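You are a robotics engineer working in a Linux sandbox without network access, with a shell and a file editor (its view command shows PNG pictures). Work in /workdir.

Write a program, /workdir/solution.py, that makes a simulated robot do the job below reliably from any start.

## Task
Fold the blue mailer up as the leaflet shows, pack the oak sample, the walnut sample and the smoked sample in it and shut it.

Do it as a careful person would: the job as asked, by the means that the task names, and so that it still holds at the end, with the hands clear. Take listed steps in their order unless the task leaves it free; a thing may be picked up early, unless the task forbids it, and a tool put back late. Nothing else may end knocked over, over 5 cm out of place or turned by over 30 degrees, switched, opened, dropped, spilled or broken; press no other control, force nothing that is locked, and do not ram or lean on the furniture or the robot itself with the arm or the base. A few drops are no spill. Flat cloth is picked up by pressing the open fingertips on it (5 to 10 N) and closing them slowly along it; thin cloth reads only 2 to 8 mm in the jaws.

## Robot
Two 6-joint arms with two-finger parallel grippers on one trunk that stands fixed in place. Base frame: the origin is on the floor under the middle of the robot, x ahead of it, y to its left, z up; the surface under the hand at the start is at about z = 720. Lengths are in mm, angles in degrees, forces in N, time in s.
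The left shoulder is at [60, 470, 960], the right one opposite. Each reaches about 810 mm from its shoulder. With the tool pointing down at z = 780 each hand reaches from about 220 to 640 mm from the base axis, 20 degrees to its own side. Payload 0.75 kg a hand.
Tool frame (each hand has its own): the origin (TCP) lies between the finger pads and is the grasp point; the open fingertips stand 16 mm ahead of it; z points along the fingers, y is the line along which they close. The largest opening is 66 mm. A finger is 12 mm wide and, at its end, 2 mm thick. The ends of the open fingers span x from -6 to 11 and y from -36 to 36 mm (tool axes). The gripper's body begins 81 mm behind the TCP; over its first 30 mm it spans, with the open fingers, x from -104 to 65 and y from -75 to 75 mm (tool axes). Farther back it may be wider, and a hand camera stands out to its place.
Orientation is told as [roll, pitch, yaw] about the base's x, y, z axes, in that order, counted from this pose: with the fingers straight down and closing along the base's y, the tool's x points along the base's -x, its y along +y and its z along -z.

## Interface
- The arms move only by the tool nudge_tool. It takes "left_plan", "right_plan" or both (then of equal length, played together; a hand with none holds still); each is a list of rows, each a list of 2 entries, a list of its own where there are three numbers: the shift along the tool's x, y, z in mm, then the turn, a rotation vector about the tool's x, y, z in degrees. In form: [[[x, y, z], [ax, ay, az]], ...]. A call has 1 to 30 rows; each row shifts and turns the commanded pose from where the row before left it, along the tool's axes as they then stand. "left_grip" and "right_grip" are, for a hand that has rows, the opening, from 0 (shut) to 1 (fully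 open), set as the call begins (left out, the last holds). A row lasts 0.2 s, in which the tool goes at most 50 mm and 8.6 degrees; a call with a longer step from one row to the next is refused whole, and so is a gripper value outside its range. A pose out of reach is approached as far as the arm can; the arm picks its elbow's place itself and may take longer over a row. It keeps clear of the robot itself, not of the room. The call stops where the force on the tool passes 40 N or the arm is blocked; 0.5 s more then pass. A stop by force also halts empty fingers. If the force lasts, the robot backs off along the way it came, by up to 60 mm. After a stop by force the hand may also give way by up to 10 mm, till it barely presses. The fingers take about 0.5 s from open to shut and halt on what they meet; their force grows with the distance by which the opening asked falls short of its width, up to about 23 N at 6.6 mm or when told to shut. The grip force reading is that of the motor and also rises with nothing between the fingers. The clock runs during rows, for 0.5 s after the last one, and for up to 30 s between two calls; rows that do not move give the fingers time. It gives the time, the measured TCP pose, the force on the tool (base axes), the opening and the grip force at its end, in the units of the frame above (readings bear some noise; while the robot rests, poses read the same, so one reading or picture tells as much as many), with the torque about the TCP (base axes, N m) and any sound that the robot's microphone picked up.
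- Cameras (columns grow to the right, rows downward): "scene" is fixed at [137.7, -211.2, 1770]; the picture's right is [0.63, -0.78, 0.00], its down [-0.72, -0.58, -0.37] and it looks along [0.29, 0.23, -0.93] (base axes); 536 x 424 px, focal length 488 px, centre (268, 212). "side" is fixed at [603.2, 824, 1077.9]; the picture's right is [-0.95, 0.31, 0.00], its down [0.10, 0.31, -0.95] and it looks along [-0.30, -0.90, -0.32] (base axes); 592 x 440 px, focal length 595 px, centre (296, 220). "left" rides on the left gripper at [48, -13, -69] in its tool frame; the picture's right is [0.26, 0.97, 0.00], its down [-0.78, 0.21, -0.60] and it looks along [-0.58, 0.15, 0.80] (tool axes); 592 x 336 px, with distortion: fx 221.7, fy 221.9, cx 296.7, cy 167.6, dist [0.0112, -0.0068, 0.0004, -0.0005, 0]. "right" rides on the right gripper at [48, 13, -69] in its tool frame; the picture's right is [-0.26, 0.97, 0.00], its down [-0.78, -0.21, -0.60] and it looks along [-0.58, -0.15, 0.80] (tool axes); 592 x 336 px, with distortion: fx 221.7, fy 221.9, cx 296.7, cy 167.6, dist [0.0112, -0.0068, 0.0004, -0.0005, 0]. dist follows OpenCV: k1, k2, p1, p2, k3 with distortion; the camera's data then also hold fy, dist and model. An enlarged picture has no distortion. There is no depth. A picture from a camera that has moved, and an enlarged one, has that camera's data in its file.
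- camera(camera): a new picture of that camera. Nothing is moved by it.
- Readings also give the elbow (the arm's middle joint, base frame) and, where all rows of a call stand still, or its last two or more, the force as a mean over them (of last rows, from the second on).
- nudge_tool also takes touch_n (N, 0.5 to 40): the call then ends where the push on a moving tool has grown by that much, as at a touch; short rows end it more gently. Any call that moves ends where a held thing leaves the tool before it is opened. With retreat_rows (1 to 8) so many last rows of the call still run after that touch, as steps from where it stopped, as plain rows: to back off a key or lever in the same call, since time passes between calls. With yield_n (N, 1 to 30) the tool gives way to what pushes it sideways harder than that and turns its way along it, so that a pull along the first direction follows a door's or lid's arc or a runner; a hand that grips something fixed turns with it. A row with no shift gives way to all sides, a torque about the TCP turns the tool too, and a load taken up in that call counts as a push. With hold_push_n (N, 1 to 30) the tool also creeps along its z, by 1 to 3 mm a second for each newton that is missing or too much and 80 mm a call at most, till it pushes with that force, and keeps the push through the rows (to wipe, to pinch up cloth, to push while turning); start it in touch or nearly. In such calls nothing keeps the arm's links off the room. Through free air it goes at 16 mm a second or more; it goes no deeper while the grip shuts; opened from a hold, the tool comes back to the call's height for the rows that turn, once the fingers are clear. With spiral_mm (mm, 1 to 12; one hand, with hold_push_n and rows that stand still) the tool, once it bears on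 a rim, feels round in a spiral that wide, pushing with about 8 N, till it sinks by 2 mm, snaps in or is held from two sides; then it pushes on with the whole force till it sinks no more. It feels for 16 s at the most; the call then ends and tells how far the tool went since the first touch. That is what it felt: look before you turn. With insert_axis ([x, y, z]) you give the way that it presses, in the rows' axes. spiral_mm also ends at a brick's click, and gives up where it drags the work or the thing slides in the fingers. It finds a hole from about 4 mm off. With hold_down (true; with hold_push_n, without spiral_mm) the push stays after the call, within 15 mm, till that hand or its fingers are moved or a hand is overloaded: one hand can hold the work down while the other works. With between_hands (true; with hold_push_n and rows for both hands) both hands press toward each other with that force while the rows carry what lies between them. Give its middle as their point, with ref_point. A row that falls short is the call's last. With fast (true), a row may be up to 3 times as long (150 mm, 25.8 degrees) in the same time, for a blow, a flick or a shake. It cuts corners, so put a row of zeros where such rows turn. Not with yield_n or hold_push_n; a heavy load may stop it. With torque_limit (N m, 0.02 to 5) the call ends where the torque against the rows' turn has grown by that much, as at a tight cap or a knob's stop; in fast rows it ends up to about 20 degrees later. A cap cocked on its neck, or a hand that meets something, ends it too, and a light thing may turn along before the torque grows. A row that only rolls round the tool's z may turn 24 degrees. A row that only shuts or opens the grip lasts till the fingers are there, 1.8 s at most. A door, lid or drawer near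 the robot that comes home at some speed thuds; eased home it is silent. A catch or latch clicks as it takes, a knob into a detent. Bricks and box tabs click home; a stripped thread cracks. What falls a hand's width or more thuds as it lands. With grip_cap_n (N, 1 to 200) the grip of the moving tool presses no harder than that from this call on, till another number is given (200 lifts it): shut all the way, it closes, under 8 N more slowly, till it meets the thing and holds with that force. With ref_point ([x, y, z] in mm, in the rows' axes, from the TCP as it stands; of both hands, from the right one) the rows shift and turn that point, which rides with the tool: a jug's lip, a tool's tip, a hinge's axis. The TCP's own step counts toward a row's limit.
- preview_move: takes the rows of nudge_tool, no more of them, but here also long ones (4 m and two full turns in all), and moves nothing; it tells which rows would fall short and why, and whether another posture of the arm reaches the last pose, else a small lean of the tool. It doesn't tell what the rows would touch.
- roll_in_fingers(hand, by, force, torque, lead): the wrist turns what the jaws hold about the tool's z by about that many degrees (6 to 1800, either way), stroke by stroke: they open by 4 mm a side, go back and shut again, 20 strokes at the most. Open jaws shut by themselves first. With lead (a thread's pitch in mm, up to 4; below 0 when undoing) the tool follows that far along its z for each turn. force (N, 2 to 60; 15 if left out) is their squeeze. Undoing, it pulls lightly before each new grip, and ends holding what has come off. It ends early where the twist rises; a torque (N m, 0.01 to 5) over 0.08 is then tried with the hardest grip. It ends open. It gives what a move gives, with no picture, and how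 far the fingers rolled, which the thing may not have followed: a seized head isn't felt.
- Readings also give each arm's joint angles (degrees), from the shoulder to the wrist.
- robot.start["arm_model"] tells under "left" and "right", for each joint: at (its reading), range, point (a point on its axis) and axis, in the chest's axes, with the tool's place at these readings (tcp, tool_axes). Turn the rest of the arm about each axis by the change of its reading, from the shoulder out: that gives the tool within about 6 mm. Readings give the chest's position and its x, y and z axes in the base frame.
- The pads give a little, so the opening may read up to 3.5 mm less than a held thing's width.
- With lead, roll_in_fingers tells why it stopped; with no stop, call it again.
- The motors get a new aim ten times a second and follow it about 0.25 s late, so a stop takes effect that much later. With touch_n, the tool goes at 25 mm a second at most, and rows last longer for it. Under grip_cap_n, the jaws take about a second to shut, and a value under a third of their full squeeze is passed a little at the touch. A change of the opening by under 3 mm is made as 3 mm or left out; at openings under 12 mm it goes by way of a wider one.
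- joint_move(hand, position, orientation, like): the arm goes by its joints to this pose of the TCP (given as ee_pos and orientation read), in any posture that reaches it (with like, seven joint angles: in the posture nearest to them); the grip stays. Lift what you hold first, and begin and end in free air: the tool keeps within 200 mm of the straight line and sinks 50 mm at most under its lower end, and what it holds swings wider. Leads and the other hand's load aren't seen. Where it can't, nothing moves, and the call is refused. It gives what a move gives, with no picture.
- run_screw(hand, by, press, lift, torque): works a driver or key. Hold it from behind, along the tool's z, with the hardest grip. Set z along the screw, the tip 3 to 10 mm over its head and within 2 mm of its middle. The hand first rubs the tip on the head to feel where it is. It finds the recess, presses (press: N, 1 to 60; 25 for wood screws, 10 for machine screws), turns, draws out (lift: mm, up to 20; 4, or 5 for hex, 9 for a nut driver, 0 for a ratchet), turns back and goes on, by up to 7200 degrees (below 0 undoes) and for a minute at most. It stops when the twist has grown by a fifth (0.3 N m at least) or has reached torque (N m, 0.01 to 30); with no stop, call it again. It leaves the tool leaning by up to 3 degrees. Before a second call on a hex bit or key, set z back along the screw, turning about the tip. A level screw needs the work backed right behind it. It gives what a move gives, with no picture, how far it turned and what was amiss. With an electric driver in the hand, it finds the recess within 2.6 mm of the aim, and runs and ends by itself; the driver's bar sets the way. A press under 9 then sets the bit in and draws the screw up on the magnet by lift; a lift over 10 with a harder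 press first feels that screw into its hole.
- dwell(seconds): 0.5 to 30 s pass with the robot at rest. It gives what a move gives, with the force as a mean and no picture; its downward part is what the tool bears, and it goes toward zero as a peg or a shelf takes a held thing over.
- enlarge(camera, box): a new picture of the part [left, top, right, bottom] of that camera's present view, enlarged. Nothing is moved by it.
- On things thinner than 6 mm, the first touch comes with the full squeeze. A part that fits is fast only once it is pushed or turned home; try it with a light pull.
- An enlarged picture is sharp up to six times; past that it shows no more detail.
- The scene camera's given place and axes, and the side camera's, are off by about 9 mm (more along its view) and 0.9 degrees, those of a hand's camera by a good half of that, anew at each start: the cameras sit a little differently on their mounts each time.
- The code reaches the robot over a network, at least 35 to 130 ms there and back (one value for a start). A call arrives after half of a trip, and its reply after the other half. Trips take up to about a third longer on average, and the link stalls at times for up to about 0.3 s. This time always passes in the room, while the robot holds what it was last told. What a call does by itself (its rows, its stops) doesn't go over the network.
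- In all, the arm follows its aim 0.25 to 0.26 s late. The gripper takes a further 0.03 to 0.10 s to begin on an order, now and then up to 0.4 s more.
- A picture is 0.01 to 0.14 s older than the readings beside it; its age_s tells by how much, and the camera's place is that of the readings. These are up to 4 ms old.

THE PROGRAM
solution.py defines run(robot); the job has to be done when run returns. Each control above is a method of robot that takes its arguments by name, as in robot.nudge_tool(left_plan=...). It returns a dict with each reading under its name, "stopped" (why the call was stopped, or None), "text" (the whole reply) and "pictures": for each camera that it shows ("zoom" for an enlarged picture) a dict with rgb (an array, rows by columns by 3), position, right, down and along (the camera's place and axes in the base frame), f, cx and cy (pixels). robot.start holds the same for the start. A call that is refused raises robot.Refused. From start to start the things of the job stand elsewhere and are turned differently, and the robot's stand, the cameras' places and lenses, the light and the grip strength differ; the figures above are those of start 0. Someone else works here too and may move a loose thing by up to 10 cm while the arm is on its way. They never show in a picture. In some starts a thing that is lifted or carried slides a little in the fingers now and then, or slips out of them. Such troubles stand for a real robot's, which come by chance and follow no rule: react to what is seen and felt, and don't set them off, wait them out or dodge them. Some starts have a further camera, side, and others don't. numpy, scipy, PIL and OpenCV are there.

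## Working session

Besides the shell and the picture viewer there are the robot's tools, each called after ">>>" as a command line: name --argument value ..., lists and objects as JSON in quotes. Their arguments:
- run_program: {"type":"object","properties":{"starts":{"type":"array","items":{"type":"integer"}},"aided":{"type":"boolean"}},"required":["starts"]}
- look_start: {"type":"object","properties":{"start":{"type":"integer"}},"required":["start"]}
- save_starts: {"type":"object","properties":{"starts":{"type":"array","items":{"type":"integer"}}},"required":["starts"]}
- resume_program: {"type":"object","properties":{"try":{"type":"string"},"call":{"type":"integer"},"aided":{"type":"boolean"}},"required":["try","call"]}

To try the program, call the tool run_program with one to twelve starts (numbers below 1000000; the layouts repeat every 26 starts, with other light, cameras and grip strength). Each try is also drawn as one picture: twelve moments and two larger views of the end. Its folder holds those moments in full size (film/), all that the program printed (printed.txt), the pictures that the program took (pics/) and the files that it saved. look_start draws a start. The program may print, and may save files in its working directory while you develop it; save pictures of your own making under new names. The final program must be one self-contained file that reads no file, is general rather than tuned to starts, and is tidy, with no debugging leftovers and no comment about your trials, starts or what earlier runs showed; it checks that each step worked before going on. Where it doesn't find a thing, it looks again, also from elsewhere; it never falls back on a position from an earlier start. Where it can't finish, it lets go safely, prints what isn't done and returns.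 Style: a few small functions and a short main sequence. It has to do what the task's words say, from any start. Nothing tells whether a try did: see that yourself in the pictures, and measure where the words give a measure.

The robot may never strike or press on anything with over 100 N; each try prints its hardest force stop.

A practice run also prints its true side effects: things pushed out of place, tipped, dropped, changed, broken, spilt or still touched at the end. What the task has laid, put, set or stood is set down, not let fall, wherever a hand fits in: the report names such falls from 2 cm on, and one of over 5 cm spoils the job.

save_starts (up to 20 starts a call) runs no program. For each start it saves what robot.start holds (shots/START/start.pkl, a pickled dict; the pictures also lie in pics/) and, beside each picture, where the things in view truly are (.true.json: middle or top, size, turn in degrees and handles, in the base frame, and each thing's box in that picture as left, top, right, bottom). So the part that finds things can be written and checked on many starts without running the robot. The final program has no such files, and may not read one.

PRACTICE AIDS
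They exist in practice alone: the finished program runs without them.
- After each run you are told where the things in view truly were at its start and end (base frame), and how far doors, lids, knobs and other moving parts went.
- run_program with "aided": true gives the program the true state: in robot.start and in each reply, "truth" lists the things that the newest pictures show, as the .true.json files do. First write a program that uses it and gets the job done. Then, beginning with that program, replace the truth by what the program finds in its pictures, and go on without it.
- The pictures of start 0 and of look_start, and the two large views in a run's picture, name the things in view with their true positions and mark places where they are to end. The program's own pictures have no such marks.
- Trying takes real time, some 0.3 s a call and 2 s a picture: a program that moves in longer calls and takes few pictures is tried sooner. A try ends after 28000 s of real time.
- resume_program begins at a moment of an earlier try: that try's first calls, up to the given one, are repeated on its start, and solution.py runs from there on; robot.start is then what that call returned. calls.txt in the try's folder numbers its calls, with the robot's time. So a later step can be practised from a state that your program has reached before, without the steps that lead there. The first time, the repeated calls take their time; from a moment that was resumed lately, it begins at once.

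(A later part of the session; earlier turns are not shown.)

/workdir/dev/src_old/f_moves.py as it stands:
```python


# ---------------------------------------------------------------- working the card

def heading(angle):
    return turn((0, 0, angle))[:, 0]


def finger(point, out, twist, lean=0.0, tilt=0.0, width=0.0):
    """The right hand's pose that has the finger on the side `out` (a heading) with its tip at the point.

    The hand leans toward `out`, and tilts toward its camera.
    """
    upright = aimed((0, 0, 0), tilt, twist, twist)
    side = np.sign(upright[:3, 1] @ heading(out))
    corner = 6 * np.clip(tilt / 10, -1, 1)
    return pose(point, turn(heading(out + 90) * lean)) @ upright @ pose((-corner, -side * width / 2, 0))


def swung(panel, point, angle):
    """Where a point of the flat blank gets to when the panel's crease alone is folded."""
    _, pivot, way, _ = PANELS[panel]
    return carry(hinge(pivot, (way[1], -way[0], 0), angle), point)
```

```bash
cd /workdir && cat src/f_moves.py src/g_samples.py
```

```text
# ---------------------------------------------------------------- a hand at work

NEAR = flat_pose(312, -10, -90)                         # where the blank's far edge is in reach
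FAR = flat_pose(396, -5, -90)                           # where its near edge is clear of the robot's stand
BENCH = flat_pose(375, -5, -90)                         # where the mailer stands for the rest of the work
STILL = (0, 0, 0)


def aimed(position, lean=0.0, toward=0.0, twist=0.0):
    """A fingertip pose in the mailer's frame, for the right hand.

    Upright and untwisted, the fingers close along v with the camera on the right. The hand then leans by
    `lean` in the direction `toward` (0: right, 90: toward the lid).
    """
    return pose(position, turn(heading(toward + 90) * lean) @ turn((0, 0, twist)) @ np.diag([1.0, -1, -1]))


def finger(point, out, twist, lean=0.0, tilt=0.0, width=0.0):
    """The right hand's pose that has the finger on the side `out` (a heading) with its tip at the point.

    The hand leans toward `out`, and tilts toward its camera.
    """
    upright = aimed((0, 0, 0), tilt, twist, twist)
    side = np.sign(upright[:3, 1] @ heading(out))
    corner = 6 * np.clip(tilt / 10, -1, 1)
    return pose(point, turn(heading(out + 90) * lean)) @ upright @ pose((-corner, -side * width / 2, 0))


def swung(panel, point, angle):
    """Where a point of the flat blank gets to when the panel's crease alone is folded."""
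    _, pivot, way, _ = PANELS[panel]
    return carry(hinge(pivot, (way[1], -way[0], 0), angle), point)


def cos(angle):
    return np.cos(np.radians(angle))


def sin(angle):
    return np.sin(np.radians(angle))


HOME = aimed((260, -20, 160), 15)
VIEWPOINTS = [HOME, aimed((190, -80, 190), 12, -45, -45), aimed((210, 70, 200), 15, 20, 30)]


class Hand:
    """One hand. Poses and forces are given in the mailer's frame as for the right hand, and mirrored for the left."""

    def __init__(self, name, eyes):
        self.name, self.eyes, self.rig, self.arm = name, eyes, eyes.rig, eyes.rig.arms[name]
        self.other = None

    @property
    def folds(self):
        return self.eyes.mailer.folds

    def frame(self, panel, folds=None):
        """What takes a panel's points from the flat blank to the mailer's frame, with some creases folded anew."""
        return Mailer(np.eye(4), self.folds | (folds or {})).frames()[panel]

    def mirrored(self, matrix):
        side = HANDS[self.name]
        return np.diag([side, 1, 1, 1]) @ matrix @ np.diag([1, side, 1, 1])

    def placed(self, matrix, place=None):
        return (self.eyes.mailer.place if place is None else place) @ self.mirrored(matrix)

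    def force(self, push):
        return (np.array(push, float) * (HANDS[self.name], 1, 1)) @ self.eyes.mailer.place[:3, :3].T

    def at(self):
        return self.mirrored(inverse(self.eyes.mailer.place) @ self.arm.tip())

    def go(self, path, speed=20, push=None, width=None):
        """Go through poses along straight lines."""
        self.rig.move({self.name: self.placed(np.array(path))}, speed, None if width is None else {self.name: width},
                      None if push is None else {self.name: self.force(push)})

    def sweep(self, pose_at, start, end, speed=10, push_at=lambda angle: STILL, step=10):
        """Follow a crease from one angle to another."""
        angles = np.linspace(start, end, int(abs(end - start) / step) + 2)[1:]
        self.go([pose_at(angle) for angle in angles], speed, [push_at(angle) for angle in angles])

    def fly(self, matrix, width=None, place=None):
        self.rig.travel({self.name: self.placed(matrix, place)}, None if width is None else {self.name: width})

    def press(self, push):
        self.rig.press(self.name, self.force(push))

    def insist(self, way, most):
        self.rig.insist(self.name, self.force(unit(way)), most)

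    def grip(self, width, rows=4, **options):
        self.rig.grip({self.name: width}, rows, **options)

    def settle(self, within=1.2):
        self.rig.settle(self.name, within=within)

    def wait(self, seconds=5):
        """Keep still: card takes a fold better the longer it is held."""
        self.rig.take(self.rig.robot.dwell(seconds=seconds))

    def back_off(self, distance, height):
        """Stop pushing, draw back along the fingers and then go up."""
        self.press(STILL)
        drawn = self.arm.aim() @ pose((0, 0, -distance))
        self.rig.move({self.name: [drawn, shift(drawn, z=max(TABLE + height - drawn[2, 3], 0))]}, 12)

    def home(self):
        self.fly(HOME, OPENING, BENCH)
        self.arm.resync()

    def withdraw(self):
        """Let go and get clear, wherever the hand is."""
        self.press(STILL)
        self.grip(min(self.arm.width + 12, OPENING), grip_cap_n=200)
        self.back_off(70, 90)
        here = self.at()
        if here[0, 3] < 200:
            self.go(shift(here, x=200 - here[0, 3]))
        self.home()

    def look(self, expected=None, spread=20):
        """Find the mailer again; expected gives the angles that some creases should now have."""
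        eyes, expected = self.eyes, expected or {}
        guess, views = eyes.mailer.bent(expected), []
        loose = {name: (min(angle, self.folds[name]) - spread, max(angle, self.folds[name]) + spread)
                 for name, angle in expected.items()}
        for viewpoint, distance in zip(VIEWPOINTS, (40, 160, 160)):
            if gap(self.arm.aim(), self.placed(viewpoint, BENCH))[0] > 1 or self.arm.width < OPENING - 3:
                self.fly(viewpoint, OPENING, BENCH)
            views = [eyes.overview([eyes.mailer, guess], distance), eyes.view(self.name)] + views[1:]
            if eyes.follow(views, guess, loose, distance):
                return
        raise Trouble("the mailer cannot be made out")

    def attempt(self, action, *arguments):
        """Do something; if the robot stops over it, get clear. Tells whether it ran through."""
        held = self.other.arm.aim(), self.other.arm.push
        try:
            action(self, *arguments)
            return True
        except Trouble as trouble:
            print(f"{action.__name__.replace('_', ' ')}: {trouble}")
            self.rig.move({self.other.name: held[0]}, 5, pushes={self.other.name: held[1]})
            self.withdraw()
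            return False

    def fold(self, action, expected, least, tries=4):
        """Repeat an action, which is told how often it has failed, till the first expected crease rests folded."""
        crease = next(iter(expected))
        for failures in range(tries):
            if self.folds[crease] < least:
                self.attempt(action, failures)
                self.look(expected)
        if self.folds[crease] < least:
            raise Trouble(f"the {crease} rests at {self.folds[crease]:.0f} degrees")


def both_fly(hands, matrix):
    hands[0].rig.travel({hand.name: hand.placed(matrix, BENCH) for hand in hands},
                        {hand.name: OPENING for hand in hands})


# ---------------------------------------------------------------- calibrating

SIGHTS = [aimed((40, 10, 55), twist=-45), aimed((100, 30, 70)), aimed((110, 30, 70), 30), aimed((150, 20, 70), 45),
          aimed((110, 30, 80), 30, 0, -60), aimed((80, 30, 90), 20, 60, -80), aimed((60, 0, 70), twist=-90),
          aimed((70, 20, 80), 10, 0, 50)]
ASIDE = aimed((330, -20, 220), 10)


def find_blank(hands):
    """The scene camera's view of the blank, with the arms out of its way."""
    for aside in (ASIDE, aimed((420, -80, 300), 10), aimed((300, 90, 120), 20)):
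        both_fly(hands, aside)
        view = hands[0].eyes.find_blank()
        if view:
            return view
    raise Trouble("the blank is not in sight")


def find_fingertips(hand):
    """Show the fingertips to their camera, before the blue of the blank."""
    for lean, u, v, twist in product((10, 30), (40, 0, 100, 160), (10, 50, 90, -20), (-90, 0)):
        over = aimed((u, v, 50), lean, 0, twist)
        tip = hand.placed(over)
        eye, around = (tip @ inverse(TIP) @ hand.arm.mount)[:3, 3], carry(tip, block((-6, 16), (-46, 46), (0,)))
        backed = np.isfinite(hand.eyes.mailer.covers(eye, around)).all()
        if backed and tip[0, 3] > 285 and hand.arm.reaches(tip):
            hand.fly(over)
            if hand.eyes.find_fingertips(hand.name):
                return True
    return False


def sight_blank(hand):
    """Look at the blank from many postures. Tells whether enough of them showed it."""
    x, y = hand.eyes.mailer.place[:2, 3]
    place, seen = flat_pose(np.clip(x + 10, 325, 345), np.clip(y, -45, 45), -90), 0
    for height in (130, 180):
        hand.fly(aimed((60, 10, height), twist=-45), OPENING, place)
        if hand.eyes.sight(hand.name):
            if find_fingertips(hand):
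                for sight in SIGHTS:
                    hand.fly(sight, place=place)
                    hand.settle(3)
                    seen += hand.eyes.sight(hand.name)
            break
    hand.fly(ASIDE, place=BENCH)
    return seen >= 5


def calibrate(left, right):
    """Find out where the fingertips and the cameras truly are, with the flat blank as the gauge."""
    eyes = left.eyes
    for _ in range(4):
        find_blank((left, right))
        first, eyes.sightings = eyes.mailer.place, []
        if sight_blank(left) and sight_blank(right) and np.median(eyes.calibrate()) < 2:
            place = eyes.mailer.place
            view = find_blank((left, right))
            distance, angle = gap(first, eyes.mailer.place)
            if distance < 2.5 and angle < 0.8:
                view.camera = place @ inverse(eyes.mailer.place) @ view.camera
                eyes.mailer, eyes.scene = Mailer(place), view
                view = eyes.overview([eyes.mailer], 30)
                if locate_camera(view, eyes.mailer, place[:3, 3], (10, 1.2)) > 0.6:
                    eyes.scene.camera = view.camera
                    return
    raise Trouble("the arms cannot be calibrated on the blank")


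# ---------------------------------------------------------------- handling the samples

SURVEYS = [aimed((270, -60, 240), 15, -90, -90), aimed((140, 0, 220), 15, 180, -175), aimed((420, 0, 240), 15)]
BERTHS = [(-25, 1), (25, 1), (0, 2)]                    # in the box: how far to the right, and in which layer
CARRYING = 100                                          # the fingertips' height on the way


def survey(hands, woods):
    """Look over the table till the named samples are seen. Gives their tops and the views."""
    eyes, views = hands[0].eyes, []
    for viewpoint in SURVEYS:
        both_fly(hands, viewpoint)
        views += [eyes.view(camera) for camera in ("scene", *HANDS)]
        tops = find_samples(views, woods)
        if len(tops) == len(woods):
            both_fly(hands, HOME)
            return tops, views
    raise Trouble(f"the {' and the '.join(wood for wood in woods if wood not in tops)} sample cannot be seen")


def grasp(tilt=18, roll=0):
    """The fingertips' pose on a sample, from its top: across it, with the hand leaning away from its camera."""
    return pose((-2, 0, 4.5 + 20 * sin(abs(roll)) - SAMPLE[2]), turn((roll, 0, 0))) @ aimed((0, 0, 0), tilt, 180)


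def within_reach(hand, tip):
    """Whether a hand can come down to a pose without meeting the mailer or the robot's stand."""
    if not all(hand.arm.reaches(shift(tip, z=height)) for height in (0, CARRYING)):
        return False
    body = carry(tip, np.vstack([fill(hull)[::5] for hull in hand_hulls(OPENING)[2:]]))
    card = np.vstack([fill(corners)[::3] for corners in hand.eyes.mailer.corners()])
    return body[:, 0].min() > BEAM[:, 0].max() + 12 and cKDTree(card).query(body)[0].min() > 16


def choose_grasp(hands, top, slants=((18, 0),)):
    """A hand, the sample's top as that hand is to take it, and the grasp; or None if it is out of reach.

    The hand rather leans toward the robot than toward what stands round the work.
    """
    ways = sorted((top, top @ flat_pose(0, 0, 180, 0)), key=lambda way: -way[:2, 0] @ way[:2, 3])
    for slant in slants:
        for hand in sorted(hands, key=lambda hand: HANDS[hand.name] * top[1, 3]):
            for way in ways:
                if HANDS[hand.name] * top[1, 3] < 60 and within_reach(hand, way @ grasp(*slant)):
                    return hand, way, grasp(*slant)
    return None


ANY_SLANT = [(tilt, roll) for roll in (0, 7, -7, 13, -13) for tilt in (18, 30, 5, 42)]


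def check_hold(hand):
    if not 33 < hand.arm.width < 44:
        raise Trouble("the sample is not in the fingers")


def pick(hand, top, grip):
    """Look at a sample from close by, take it and lift it."""
    rig, name = hand.rig, hand.name
    rig.travel({name: shift(top @ grip, z=CARRYING)}, {name: OPENING})
    rig.move({name: shift(top @ grip, z=60)})
    seen = measure_sample(hand.eyes.view(name), top, 25)
    if seen is None or abs(wrap(yaw_of(seen) - yaw_of(top), 180)) > 15:
        raise Trouble("the sample is no longer where it was")
    tip = flat_pose(*seen[:2, 3], yaw_of(top) + wrap(yaw_of(seen) - yaw_of(top), 180), top[2, 3]) @ grip
    rig.move({name: shift(tip, z=22)})
    hand.settle()
    rig.move({name: tip}, 6)
    hand.grip(0, 5)
    check_hold(hand)
    rig.move({name: shift(tip, z=CARRYING)}, 15)
    check_hold(hand)


def set_down(hand, tip):
    """Lower the sample from the carrying height till it rests, and let it go."""
    rig, name = hand.rig, hand.name
    over = pose((*tip[:2, 3], TABLE + CARRYING), tip[:3, :3])
    rig.move({name: over}, 25)
    check_hold(hand)
    rig.move({name: shift(tip, z=20)}, 12)
    hand.settle()
    check_hold(hand)
    rig.move({name: shift(tip, z=-1.5)}, 4)
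    hand.grip(SAMPLE[1] + 7)
    rig.move({name: over}, 12)


def kept_free(place, grid):
    """For each point of a grid, how far it lies outside the room that the blank takes on its way and at work."""
    step, room = grid[0, 1, 0] - grid[0, 0, 0], []
    for start, end, margin in ((place, NEAR, 20), (NEAR, FAR, 40)):
        free = np.ones(grid.shape[:2], np.uint8)
        for share in np.linspace(0, 1, 12):
            for corners in Mailer(between(start, end, share)).corners():
                cv2.fillPoly(free, [np.round((corners - grid[0, 0])[:, :2] / step).astype(np.int32)], 0)
        room.append(ndimage.distance_transform_edt(free) * step - margin)
    return np.min(room, axis=0)


class Ground:
    """A map of the table that tells where a sample is in the way and where one can be set aside."""

    def __init__(self, views, place):
        self.grid = level_grid((430, 0, TABLE), 600, 2.5)
        self.bare, self.free = bare_room(views, self.grid), kept_free(place, self.grid)

    def least(self, values, points):
        columns, rows = ((points - self.grid[0, 0])[:, :2] / 2.5).round().astype(int).clip(0, len(self.grid) - 1).T
        return values[rows, columns].min()

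    def in_the_way(self, top, margin=0):
        return self.least(self.free, carry(top, block((-42, 0, 42), (-20, 20), (0,)))) < margin

    def spot(self, hand, top, grip):
        """The nearest bare place out of the way where this hand can put the sample and take it again."""
        side = -HANDS[hand.name]
        spots = [flat_pose(x, side * y, side * yaw, top[2, 3]) for x in range(290, 561, 15)
                 for y in range(160, 441, 15) for yaw in (0, 25, -25, 50)]
        fingers = block((-42, -20, 0, 20, 42), (-20, 0, 20), (0,)), block((-10, 10), (-38, 38), (0,))
        for spot in sorted(spots, key=lambda spot: gap(spot, top)[0] + abs(spot[1, 3]) + abs(yaw_of(spot))):
            if (not self.in_the_way(spot, 8) and self.least(self.bare, carry(spot, np.vstack(fingers))) > 14
                    and within_reach(hand, spot @ grip) and within_reach(hand, spot @ grasp())):
                return spot
        raise Trouble("there is no room to set a sample aside")


def set_aside(hand, top, grip, ground):
    spot = ground.spot(hand, top, grip)
    pick(hand, top, grip)
    hand.rig.travel({hand.name: shift(spot @ grip, z=CARRYING)})
    set_down(hand, spot @ grip)
    hand.home()


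def shift_sample(hands, wood, top, ground):
    choice = choose_grasp(hands, top, ANY_SLANT)
    if choice is None:
        raise Trouble(f"the {wood} sample is out of reach")
    choice[0].attempt(set_aside, *choice[1:], ground)


def clear_the_bench(left, right):
    """Set aside the samples that lie where the blank is to be worked."""
    for _ in range(8):
        left.look()
        tops, views = survey((left, right), list(WOODS))
        ground = Ground(views, left.eyes.mailer.place)
        in_the_way = [wood for wood, top in tops.items() if ground.in_the_way(top)]
        if not in_the_way:
            return
        shift_sample((left, right), in_the_way[0], tops[in_the_way[0]], ground)
    raise Trouble("the samples stay in the way")


def berth(hand, wood):
    """Where a sample's top is to be in the box."""
    across, layer = BERTHS[list(WOODS).index(wood)]
    return hand.eyes.mailer.place @ flat_pose(across, 2.5, 90, CARD + layer * SAMPLE[2])


def stow(hand, top, grip, wood):
    """Carry a sample into the box."""
    pick(hand, top, grip)
    hand.rig.travel({hand.name: hand.eyes.mailer.place @ flat_pose(290 * HANDS[hand.name], -10, 90, CARRYING + 12)
                     @ grip})
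    check_hold(hand)
    set_down(hand, berth(hand, wood) @ grip)


def is_packed(hand, wood):
    """Whether the hand, over the box, sees the sample in its place there."""
    hand.grip(OPENING, 2)
    seen = measure_sample(hand.eyes.view(hand.name), berth(hand, wood), 12)
    hand.go(shift(hand.at(), x=260 - hand.at()[0, 3]), 30)
    return seen is not None and abs(wrap(yaw_of(seen) - yaw_of(berth(hand, wood)), 180)) < 12


def pack(left, right, wood):
    for _ in range(6):
        tops, views = survey((left, right), list(WOODS)[list(WOODS).index(wood):])
        choice = choose_grasp((left, right), tops[wood])
        if choice is None:
            shift_sample((left, right), wood, tops[wood], Ground(views, BENCH))
            continue
        hand, top, grip = choice
        hand.look()
        if hand.attempt(stow, top, grip, wood) and is_packed(hand, wood):
            return
    raise Trouble(f"the {wood} sample does not get into the box")
```

```bash
cd /workdir && cat src/h_folding.py src/i_main.py
```

```text
# ---------------------------------------------------------------- holding the mailer

def hold_down(hand, spot, push, width):
    """Press the card on the table with the fingertips."""
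    hand.fly(shift(spot, z=90), width)
    hand.go(shift(spot, z=9), 30)
    hand.settle()
    hand.go(spot, 3)
    hand.press((0, 0, push[2]))
    hand.press(push)


def let_up(hand):
    hand.press(STILL)
    hand.go(shift(hand.at(), z=6), 6)
    hand.back_off(30, 100)
    hand.home()


def stands_at(mailer, station):
    distance, angle = gap(mailer.place, station)
    return distance < 10 and angle < 2.5


def drag(hands, station, spot):
    """Drag the blank to a station, with a fingertip of each hand on it."""
    def tips(place, height=0.0):
        return {hand.name: pose(hand.placed(aimed((*spot, 5.5 + height)), place)[:3, 3],
                                hand.placed(aimed(STILL, 25), BENCH)[:3, :3]) for hand in hands}

    rig, start, down = hands[0].rig, hands[0].eyes.mailer.place, np.array([0, 0, -5.0])
    marks = [tips(between(start, station, share)) for share in np.linspace(0, 1, 9)]
    paths = {name: np.array([mark[name] for mark in marks]) for name in HANDS}
    leads = {name: [down + 3 * unit(step) for step in np.diff(path[:, :3, 3], axis=0)] for name, path in paths.items()}
    rig.travel(tips(start, 70), dict.fromkeys(HANDS, 0))
    rig.move(tips(start, 8))
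    rig.settle(*HANDS, within=2)
    rig.move(marks[0], 3)
    rig.move({name: path[[0, *range(9), -1, -1]] for name, path in paths.items()}, 8,
             pushes={name: [down, lead[0], *lead, lead[-1], down] for name, lead in leads.items()})
    rig.move({name: [path[-1], shift(path[-1], z=70)] for name, path in paths.items()}, 15,
             pushes=dict.fromkeys(HANDS, STILL))
    hands[0].eyes.mailer.place = station
    both_fly(hands, HOME)


def slide(left, right, station):
    """Slide the blank to a station, with the fingertips as far apart as the robot's stand lets them be."""
    eyes = left.eyes
    right.look()
    for _ in range(5):
        if not stands_at(eyes.mailer, station):
            spots = [(u, v) for u, v in ((170, 10), (130, 25), (110, 75), (100, 150))
                     if carry(eyes.mailer.place, [(u, v, 0), (-u, v, 0)])[:, 0].min() > 285]
            drag((left, right), station, (spots + [(100, 165)])[0])
            right.look()
    if not stands_at(eyes.mailer, station):
        raise Trouble("the blank does not slide to its place")


def pinch_wall(hand, way_in, width, force):
    """Take the front wall between the fingers, bring the box to the bench and press it down there."""
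    hand.fly(way_in[0], width)
    hand.go(way_in[1:-1])
    hand.settle()
    hand.go(way_in[-1], 8)
    hand.grip(0, 5)
    if not stands_at(hand.eyes.mailer, BENCH):
        hand.eyes.mailer.place = BENCH
        hand.go(way_in[-1], 6)
    hand.press((0, 0, -force))


def unpinch_wall(hand, way_in):
    hand.press(STILL)
    hand.grip(24, 3)
    hand.go(way_in[-2::-1])
    hand.home()


UPRIGHT_PINCH = [aimed((150, -60, 130), 18, 0, -180), aimed((56, -51.5, 90), 18, 0, -180),
                 aimed((46, -51.5, 36), 18, 0, -180)]
LEANING_PINCH = [aimed(spot, 37) for spot in ((176, -61.5, 99), (76, -51.5, 89), (59, -51.5, 75), (46, -51.5, 49))]


def hold_front(hand):
    pinch_wall(hand, UPRIGHT_PINCH, 40, 10)
    hand.folds["front"] = 90.0
    hand.other.look()


def release_front(hand):
    unpinch_wall(hand, UPRIGHT_PINCH)


# ---------------------------------------------------------------- the front and back walls

def catch_edge(hand, panel, point, out, twist, tilt, push, lift):
    """Give a crease its first set: the edge sticks to a finger that pushes against it, and is lifted.

    The finger ends just over the table under the edge. Gives the point of the edge that it took.
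    """
    def at(spot, angle=0):
        return finger(swung(panel, spot, angle), out, twist, 10 + angle / 8, tilt, OPENING)

    outward, edge, top = heading(out), np.array([*point, 0.0]), 40
    hand.fly(at(edge + 7 * outward + (0, 0, 70)), OPENING)
    hand.go(at(edge + 7 * outward + (0, 0, 7)))
    hand.settle()
    hand.go(at(edge + 7 * outward), 3)
    hand.press((0, 0, -4))
    edge[2] = np.clip((hand.at() - at(edge))[2, 3], -4, 4)
    hand.go(at(edge), 1, (0, 0, -2) - push * outward)

    def grab(angle):
        force = (0, 0, lift * min(angle / 10, 1)) - push * outward
        return swung(panel, edge + force, angle) - swung(panel, edge, angle)

    hand.sweep(partial(at, edge), 0, top, 4, grab, 7)
    hand.sweep(partial(at, edge), top, 15, 5, lambda angle: -0.8 * push * outward * (angle - 15) / (top - 15))
    hand.go([at(edge + 14 * outward, 15), at(edge + 14 * outward + (0, 0, 1.8))], 5)
    hand.go(at(edge - 5 * outward + (0, 0, 1.8)), 4)
    return edge


def arc_push(side, force):
    """The push that folds the front (side -1) or the back (side 1) wall, which grows downward past upright."""
    return lambda angle: (0, -side * force * sin(angle), force * cos(angle) - np.interp(angle, (130, 152), (0, 6)))


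def lift_back(hand, failures):
    edge = catch_edge(hand, "back", (92, 200.8), 71, -19, 20, 4 + failures % 3, 1.2 + 0.3 * (failures % 3))

    def under(angle):
        deeper = min(angle, 60) / 6
        return finger(swung("back", edge + (deeper - 2, -7 - deeper, 0), angle), 71, -19, 10, 20 + angle / 10, OPENING)

    hand.sweep(under, 1, 92, 10, arc_push(1, 1.6))
    hand.wait()
    hand.sweep(under, 92, 35)
    hand.go([shift(under(35), 70, 0, 10), shift(under(35), 100, -100, 40)])


def lift_front(hand, failures):
    edge = catch_edge(hand, "front", (22, -112.8), -90, 0, 24, 9 + failures % 3, 3.5)

    def under(angle):
        deeper = min(angle, 60) / 6
        return finger(swung("front", edge + (3.5 * deeper, 5 + deeper, -1), angle), -90, 0, 10, 24 + deeper, OPENING)

    hand.sweep(under, 2, 105, 10, arc_push(-1, 3))
    hand.wait()
    hand.sweep(under, 105, 45)
    hand.go(shift(under(45), 30, -4, 70))


def crease_front(hand, failures):
    """Fold the front wall far over, so that it springs back to upright."""
    def behind(angle):
        radius = np.interp(angle, (60, 85, 100, 140), (47, 55, 55, 47))
        return finger(swung("front", (-25, -51.5 - radius, -0.7), angle), -90, 0, 10, 20, 40)

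    start, top = min(hand.folds["front"] - 30, 55), 147 + failures ** 2
    entry = shift(behind(start), y=-8)
    hand.fly(shift(entry, 20, 0, 70), 40)
    hand.go([shift(entry, z=45), entry], 15)
    hand.sweep(behind, start, 128, 10, arc_push(-1, 3))
    hand.sweep(behind, 128, top, 0.8, arc_push(-1, 3), 6)
    hand.wait(6)
    hand.sweep(behind, top, 66)
    hand.go(shift(behind(66), 30, 0, 70))


def behind_back(angle, across=95, radius=128, lean=10, width=0):
    """A finger behind the back wall or what hangs on it, by default the wing."""
    return finger(swung("back", (across, 51.5 + radius, -1), angle), 90, 0, lean,
                  np.interp(across, (70, 95), (10, 25)), width)


def push_back(hand, start, top, width=0):
    """Get a finger behind the wing and fold the back wall with it."""
    behind = partial(behind_back, width=width)
    hand.fly(shift(behind(start), x=80), width)
    hand.go(behind(start), 10)
    hand.sweep(behind, start, top, 12, arc_push(1, 1.5))


def leave_back(hand, top, end, width=0):
    behind = partial(behind_back, width=width)
    hand.sweep(behind, top, end, 12)
    hand.go(shift(behind(end), x=80))


def crease_back(hand, failures):
    """Fold the back wall far over, so that it springs back to upright."""
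    if hand.folds["back"] < 68:
        push_back(hand, hand.folds["back"] - 10, 130, 50)
        hand.wait(3)
        leave_back(hand, 130, 58, 50)
    top, push, low = 150 + 3 * failures, arc_push(1, 3), partial(behind_back, across=62, radius=48, lean=25)
    push_back(hand, 55, 130)
    hand.go([behind_back(132, 70, 110, 20), low(132)], 8, [arc_push(1, 1.5)(130), push(130)])
    hand.sweep(low, 132, top, 0.8, push, 6)
    hand.insist(push(top), 14)
    hand.wait(6)
    hand.go([low(132), behind_back(130, 70, 110, 20), behind_back(130)], 8, STILL)
    leave_back(hand, 130, 70)


def right_back(hand, failures):
    """Stand the back wall up again, as far as its ears let it go."""
    push_back(hand, min(hand.folds["back"] - 16, 62), 98)
    hand.wait(2 + 3 * failures)
    leave_back(hand, 98, 70)


def raise_back(left, right):
    slide(left, right, NEAR)
    hold_down(left, aimed((0, -20, 5), 30), (0, 0, -12), 60)
    right.look()
    right.fold(lift_back, {"back": 45}, 28, 6)
    let_up(left)


def raise_front(left, right):
    slide(left, right, FAR)
    hold_down(left, aimed((-8, 26, 5.5), 40), (0, -4, -16), 36)
    right.look()
    right.fold(lift_front, {"front": 58}, 40, 6)
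    let_up(left)


def crease_walls(left, right):
    hold_down(left, aimed((180, 8, 5), 35), (0, -2, -15), 60)
    right.look()
    right.fold(crease_front, {"front": 90, "left front ear": -25, "right front ear": -25}, 83)
    let_up(left)
    slide(left, right, BENCH)
    hold_down(left, aimed((185, 0, 5), 30), (0, 0, -14), 60)
    right.look()
    right.fold(crease_back, {"back": 88, "left back ear": -25, "right back ear": -25}, 83)
    let_up(left)


# ---------------------------------------------------------------- ears and side walls

def swing_flap(hand, pose_at, push_at, start, top, most):
    """Fold an ear or a wing far in with the shut fingers, so that it springs back to square."""
    hand.fly(pose_at(start) @ pose((0, 0, -110)), 0)
    hand.go(pose_at(start), 15)
    hand.sweep(pose_at, start, top, 6, push_at)
    hand.insist(push_at(top), most)
    hand.wait()
    hand.sweep(pose_at, top, 70)
    hand.go(shift(pose_at(70), 80, 0, 15), 15)


def fold_ear(hand, wall):
    ear, side = f"right {wall} ear", 1 if wall == "back" else -1

    def behind(angle):
        twist = np.interp(angle, (-60, 60, 150), (15, -22, -30) if side > 0 else (0, -5, 2))
        out = np.interp(angle, (-40, 20), (1, 0))
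        return aimed(carry(hand.frame(ear, {ear: angle}), (117 + 8 * out, side * (67.5 + 12 * out), -5)),
                     48, twist, twist)

    def swing_ear(hand, failures):
        start, top = min(hand.folds[f"{hand.name} {wall} ear"], -15) - 28, (153 if side > 0 else 158) + 3 * failures
        swing_flap(hand, behind, lambda angle: 1.5 * hand.frame(ear, {ear: angle})[:3, 2], start, top, 3 + failures)

    hand.fold(swing_ear, {f"{hand.name} {wall} ear": 88, wall: hand.folds[wall]}, 80)


def fold_ears(left, right):
    for hand in (right, left):
        hand.other.look()
        hold_front(hand.other)
        fold_ear(hand, "back")
        fold_ear(hand, "front")
        if hand is right:
            release_front(left)


def raise_side(hand, failures):
    """While the other hand lifts the mailer a little, get a finger under the side flap, and stand the flap up."""
    def under(angle, off=-2):
        lean, depth = np.interp(angle, (0, 90), (35, 25)), np.interp(angle, (0, 30, 70), (9, 10, 20))
        spot = swung("right outer", (215, -12, 0), angle) + (off - depth * sin(lean), 0, -depth * cos(lean))
        return finger(spot, 0, -90, lean, 0, OPENING)

    holder, held = hand.other, hand.other.arm.aim()
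    hand.fly(shift(under(5, 18), z=80), OPENING)
    holder.press(STILL)
    hand.rig.move({holder.name: shift(held, z=20 + 4 * failures)}, 4)
    hand.go(shift(under(5, 18), z=8))
    hand.settle()
    hand.go([under(5, 18), under(5)], 4)
    hand.go(under(9), 4, (-1, 0, 1))
    hand.rig.move({holder.name: held}, 4)
    holder.press((0, 0, -10))
    hand.sweep(under, 9, 90, 10, lambda angle: (-1.5, 0, 1.2 * cos(angle)))
    hand.wait(2)
    hand.sweep(lambda angle: under(angle, 0), 90, 42)
    hand.go([shift(under(42, 0), 30, 0, 20), aimed((240, -20, 150), 5)])


def astride(across, height, width, lean=0):
    """The open hand over a side wall, with its inner finger's tip at a point."""
    return finger((across, -6, height), 180, 90, -lean, -12, width)


def roll_side(hand):
    """Push the side wall upright and roll its inner half over the ears, till the hand is astride the wall."""
    def rolled(angle):
        return astride(85 - 38 * sin(angle) + 4 * cos(angle), 63 + 38 * cos(angle) + 4 * sin(angle), 60, 12)

    hand.fly(astride(215, 150, 60, 5), 60)
    hand.go(astride(210, 60, 60, 12))
    hand.go([astride(*spot, 60, 12) for spot in ((165, 78), (140, 95), (110, 105), (94, 103))], 8, (-1, 0, 0))
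    hand.go([rolled(angle) for angle in (15, 30, 45, 60, 75)], 6, (-1.5, 0, -2))
    release_front(hand.other)
    hand.go([rolled(90), astride(43, 48, 60, 8), astride(42, 35, 60)], 4, (0, 0, -2))


def latch_side(hand):
    """Squeeze the two halves of the wall together and slide down them, till the tab is in its slot."""
    for width, height in ((48, 33), (38, 24), (30, 17)):
        hand.go(astride(90 - width, height, width), 4, (0, 0, -3), width)
    for depth in (13, 10, 8, 8):
        hand.go(astride(64, depth, 26), 4, (0, 0, -4), 26)
        hand.insist((0, 0, -1), 14)
        hand.press(STILL)
        hand.go(astride(85, depth, 0), 3, width=0)
        hand.grip(0, 3)
        hand.grip(0, grip_cap_n=7)
        hand.go(astride(85, 4, 0), 1, (0, 0, -8))
        hand.press(STILL)
        hand.grip(26, 1, grip_cap_n=200)
        if "click" in hand.rig.heard:
            break
    hand.go(astride(52, 14, 62), 8, width=62)
    hand.go([astride(45, 30, 62), astride(40, 90, 62)], 10)
    hand.go(astride(190, 120, 62), 30)


def close_side(hand):
    roll_side(hand)
    latch_side(hand)


def fold_side(hand):
    """With the other hand on the front wall, make one side wall; that hand ends clear."""
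    outer, top, inner = (f"{hand.name} {panel}" for panel in ("outer", "top", "inner"))
    for _ in range(3):
        hand.fold(right_back, {"back": 87}, 83)
        hand.fold(raise_side, {outer: 48}, 25)
        hand.rig.heard = ""
        hand.attempt(close_side)
        if hand.other.arm.width < 10:
            release_front(hand.other)
        if "click" in hand.rig.heard:
            hand.eyes.lock({outer: 90, top: 88, inner: 92, "front": 89.5,
                            f"{hand.name} front ear": 90, f"{hand.name} back ear": 90})
            hand.look({"back": 89}, 8)
            return
        hand.look({outer: 60, top: 55, inner: 55}, 40)
        hold_front(hand.other)
    raise Trouble(f"the {hand.name} wall's tab does not catch")


def fold_sides(left, right):
    fold_side(left)
    hold_front(left)
    fold_side(right)


# ---------------------------------------------------------------- the lid

def bend_tuck(hand, failures):
    """Take the tuck flap by its end from the side and roll it over."""
    def pinched(angle):
        return hand.frame("tuck", {"tuck": angle}) @ pose((54, 248, 1.5), [(0, 0, -1), (1, 0, 0), (0, -1, 0)])

    start, top = hand.folds["tuck"], 140 + 4 * failures
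    hand.fly(aimed((260, 0, 190), 15))
    hand.fly(shift(pinched(start), 110, 0, 30), 44)
    hand.go([shift(pinched(start), 70, 0, 8), pinched(start)], 15)
    hand.settle()
    hand.grip(0, 5)
    hand.sweep(pinched, start, top)
    hand.wait()
    hand.sweep(pinched, top, 72)
    hand.grip(20)
    hand.go([shift(pinched(72), 40), shift(pinched(72), 130, 0, 30)], 15)
    hand.fly(aimed((260, 0, 170), 25))


def swing_wing(hand, failures):
    def frame(angle):
        give = np.interp(angle, (-20, 10, 55, 90, 130), (0, 11, 11, 4, -3))
        return hand.frame("right wing", {"right wing": angle, "lid": hand.folds["lid"] + give})

    def behind(angle):
        twist = np.interp(angle, (-30, 60, 150), (15, 0, -20))
        return aimed(carry(frame(angle), (np.interp(angle, (40, 110), (120, 115)), 159.4, -5)), 65, twist, twist)

    swing_flap(hand, behind, lambda angle: np.interp(angle, (-20, 10), (0, 3)) * frame(angle)[:3, 2], -40,
               153 + 3 * failures, 8)


def bend_flaps(left, right):
    right.look()
    right.fold(bend_tuck, {"tuck": 65, "lid": 0}, 52)
    for hand in (right, left):
        pinch_wall(hand.other, LEANING_PINCH, 26, 8)
        hand.look()
        hand.fold(swing_wing, {f"{hand.name} wing": 90, "lid": 0}, 84)
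        unpinch_wall(hand.other, LEANING_PINCH)
        hand.look()


def crease_lid(hand, failures):
    """Push the lid over, with the tuck flap still outside, so that it stays half shut."""
    def behind(angle):
        return finger(carry(hand.frame("lid", {"lid": angle}), (20, 192, -2)), 90, 0,
                      np.interp(angle, (0, 60), (12, 0)), np.interp(angle, (0, 80), (25, 18)))

    start, top = hand.folds["lid"] - 14, 76 + 4 * failures
    hand.fly(aimed((200, 80, 170), 25), 0)
    hand.go(behind(start))
    hand.sweep(behind, start, top, 5, lambda angle: (0, -2 * cos(angle), -2 * sin(angle) - 1), 6)
    hand.wait()
    hand.sweep(behind, top, 30, 6)
    hand.go([shift(behind(30), 10, 10, 40), aimed((200, 40, 190), 20)])


def round_corner(hand, lid, tuck, width=None, lean=0):
    """The hand over the corner between lid and tuck flap, with a fingertip on each, and the opening for that.

    With a width given, only the finger on the lid keeps to its place.
    """
    folds = {"lid": lid, "tuck": tuck}
    front = carry(hand.frame("tuck", folds), (22, 212 + np.interp(tuck, (65, 122), (36, 27)), 0))
    rear = carry(hand.frame("lid", folds), (22, 190, 0))
    if width is not None:
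        return finger(rear, 90, 0, -lean, 18, width), width
    _, along, up = rear - front
    return finger(front, -90, 0, np.degrees(np.arctan2(up, along)), 18, np.hypot(up, along)), np.hypot(up, along)


def tuck_in(hand, failures):
    """Squeeze the tuck flap under the lid, lead it in behind the front wall and press the lid home."""
    lid, tuck, tight = hand.folds["lid"], hand.folds["tuck"], 132
    start, width = round_corner(hand, lid, tuck - 4)
    hand.fly(aimed((200, 0, 190), 20), width)
    hand.go([shift(start, z=50), shift(start, z=8)])
    hand.settle()
    hand.go(start, 3)
    for share in (0.25, 0.5, 0.75, 1):
        squeezed, width = round_corner(hand, lid + (43 - 3 * failures - lid) * min(2 * share, 1),
                                       tuck + (tight - tuck) * share)
        hand.go(squeezed, 3, width=width)
        hand.grip(width, 1)
    hand.go([round_corner(hand, angle, tight)[0] for angle in (50, 57, 64)], 3)
    for angle, width in ((66, 38), (70, 50)):
        hand.go(round_corner(hand, angle, 100, width, np.interp(angle, (64, 90), (30, 5)))[0], 3, width=width)
    path = [round_corner(hand, angle, 100, 50, np.interp(angle, (64, 90), (30, 5)))[0] for angle in (75, 82, 90)]
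    hand.go(path, 3, (0, 0, -3))
    hand.press((0, 0, -10))
    hand.wait()
    hand.press(STILL)
    hand.go(shift(path[-1], z=20), 2)
    hand.go([shift(path[-1], z=90), aimed((200, 0, 170), 15)])


def shut_lid(left, right):
    wall_top = finger((86, -12, 63.5), 0, 90, 40)
    left.fly(shift(wall_top, 90, 0, 50), 0)
    left.go(shift(wall_top, 6, 0, 10))
    left.settle()
    left.go([shift(wall_top, z=4), wall_top], 3)
    left.press((0, 0, -18))
    right.look()
    right.fold(crease_lid, {"lid": 45, "tuck": right.folds["tuck"]}, 33)
    right.fold(tuck_in, {"lid": 90, "tuck": 88}, 85)
    left.back_off(60, 110)
    left.home()
    right.look({"lid": 90})
    if right.folds["lid"] < 85:
        raise Trouble("the lid has come open again")


# ---------------------------------------------------------------- the job

STEPS = [
    ("finding the blank", calibrate),
    ("making room", clear_the_bench),
    ("raising the back wall", raise_back),
    ("raising the front wall", raise_front),
    ("creasing them", crease_walls),
    ("folding the ears in", fold_ears),
    ("making the side walls", fold_sides),
    *((f"packing the {wood} sample", partial(pack, wood=wood)) for wood in WOODS),
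    ("bending the tuck flap and the wings", bend_flaps),
    ("shutting the lid", shut_lid),
]


def run(robot):
    eyes = Eyes(Rig(robot))
    left, right = Hand("left", eyes), Hand("right", eyes)
    left.other, right.other = right, left
    for number, (_, step) in enumerate(STEPS):
        try:
            step(left, right)
        except (Trouble, robot.Refused) as trouble:
            for hand in (right, left):
                with suppress(Trouble, robot.Refused):
                    hand.withdraw()
            print(f"Stopped, because {trouble}. Not done:", "; ".join(name for name, _ in STEPS[number:]))
            return
    print("The mailer is folded, packed and shut.")
```

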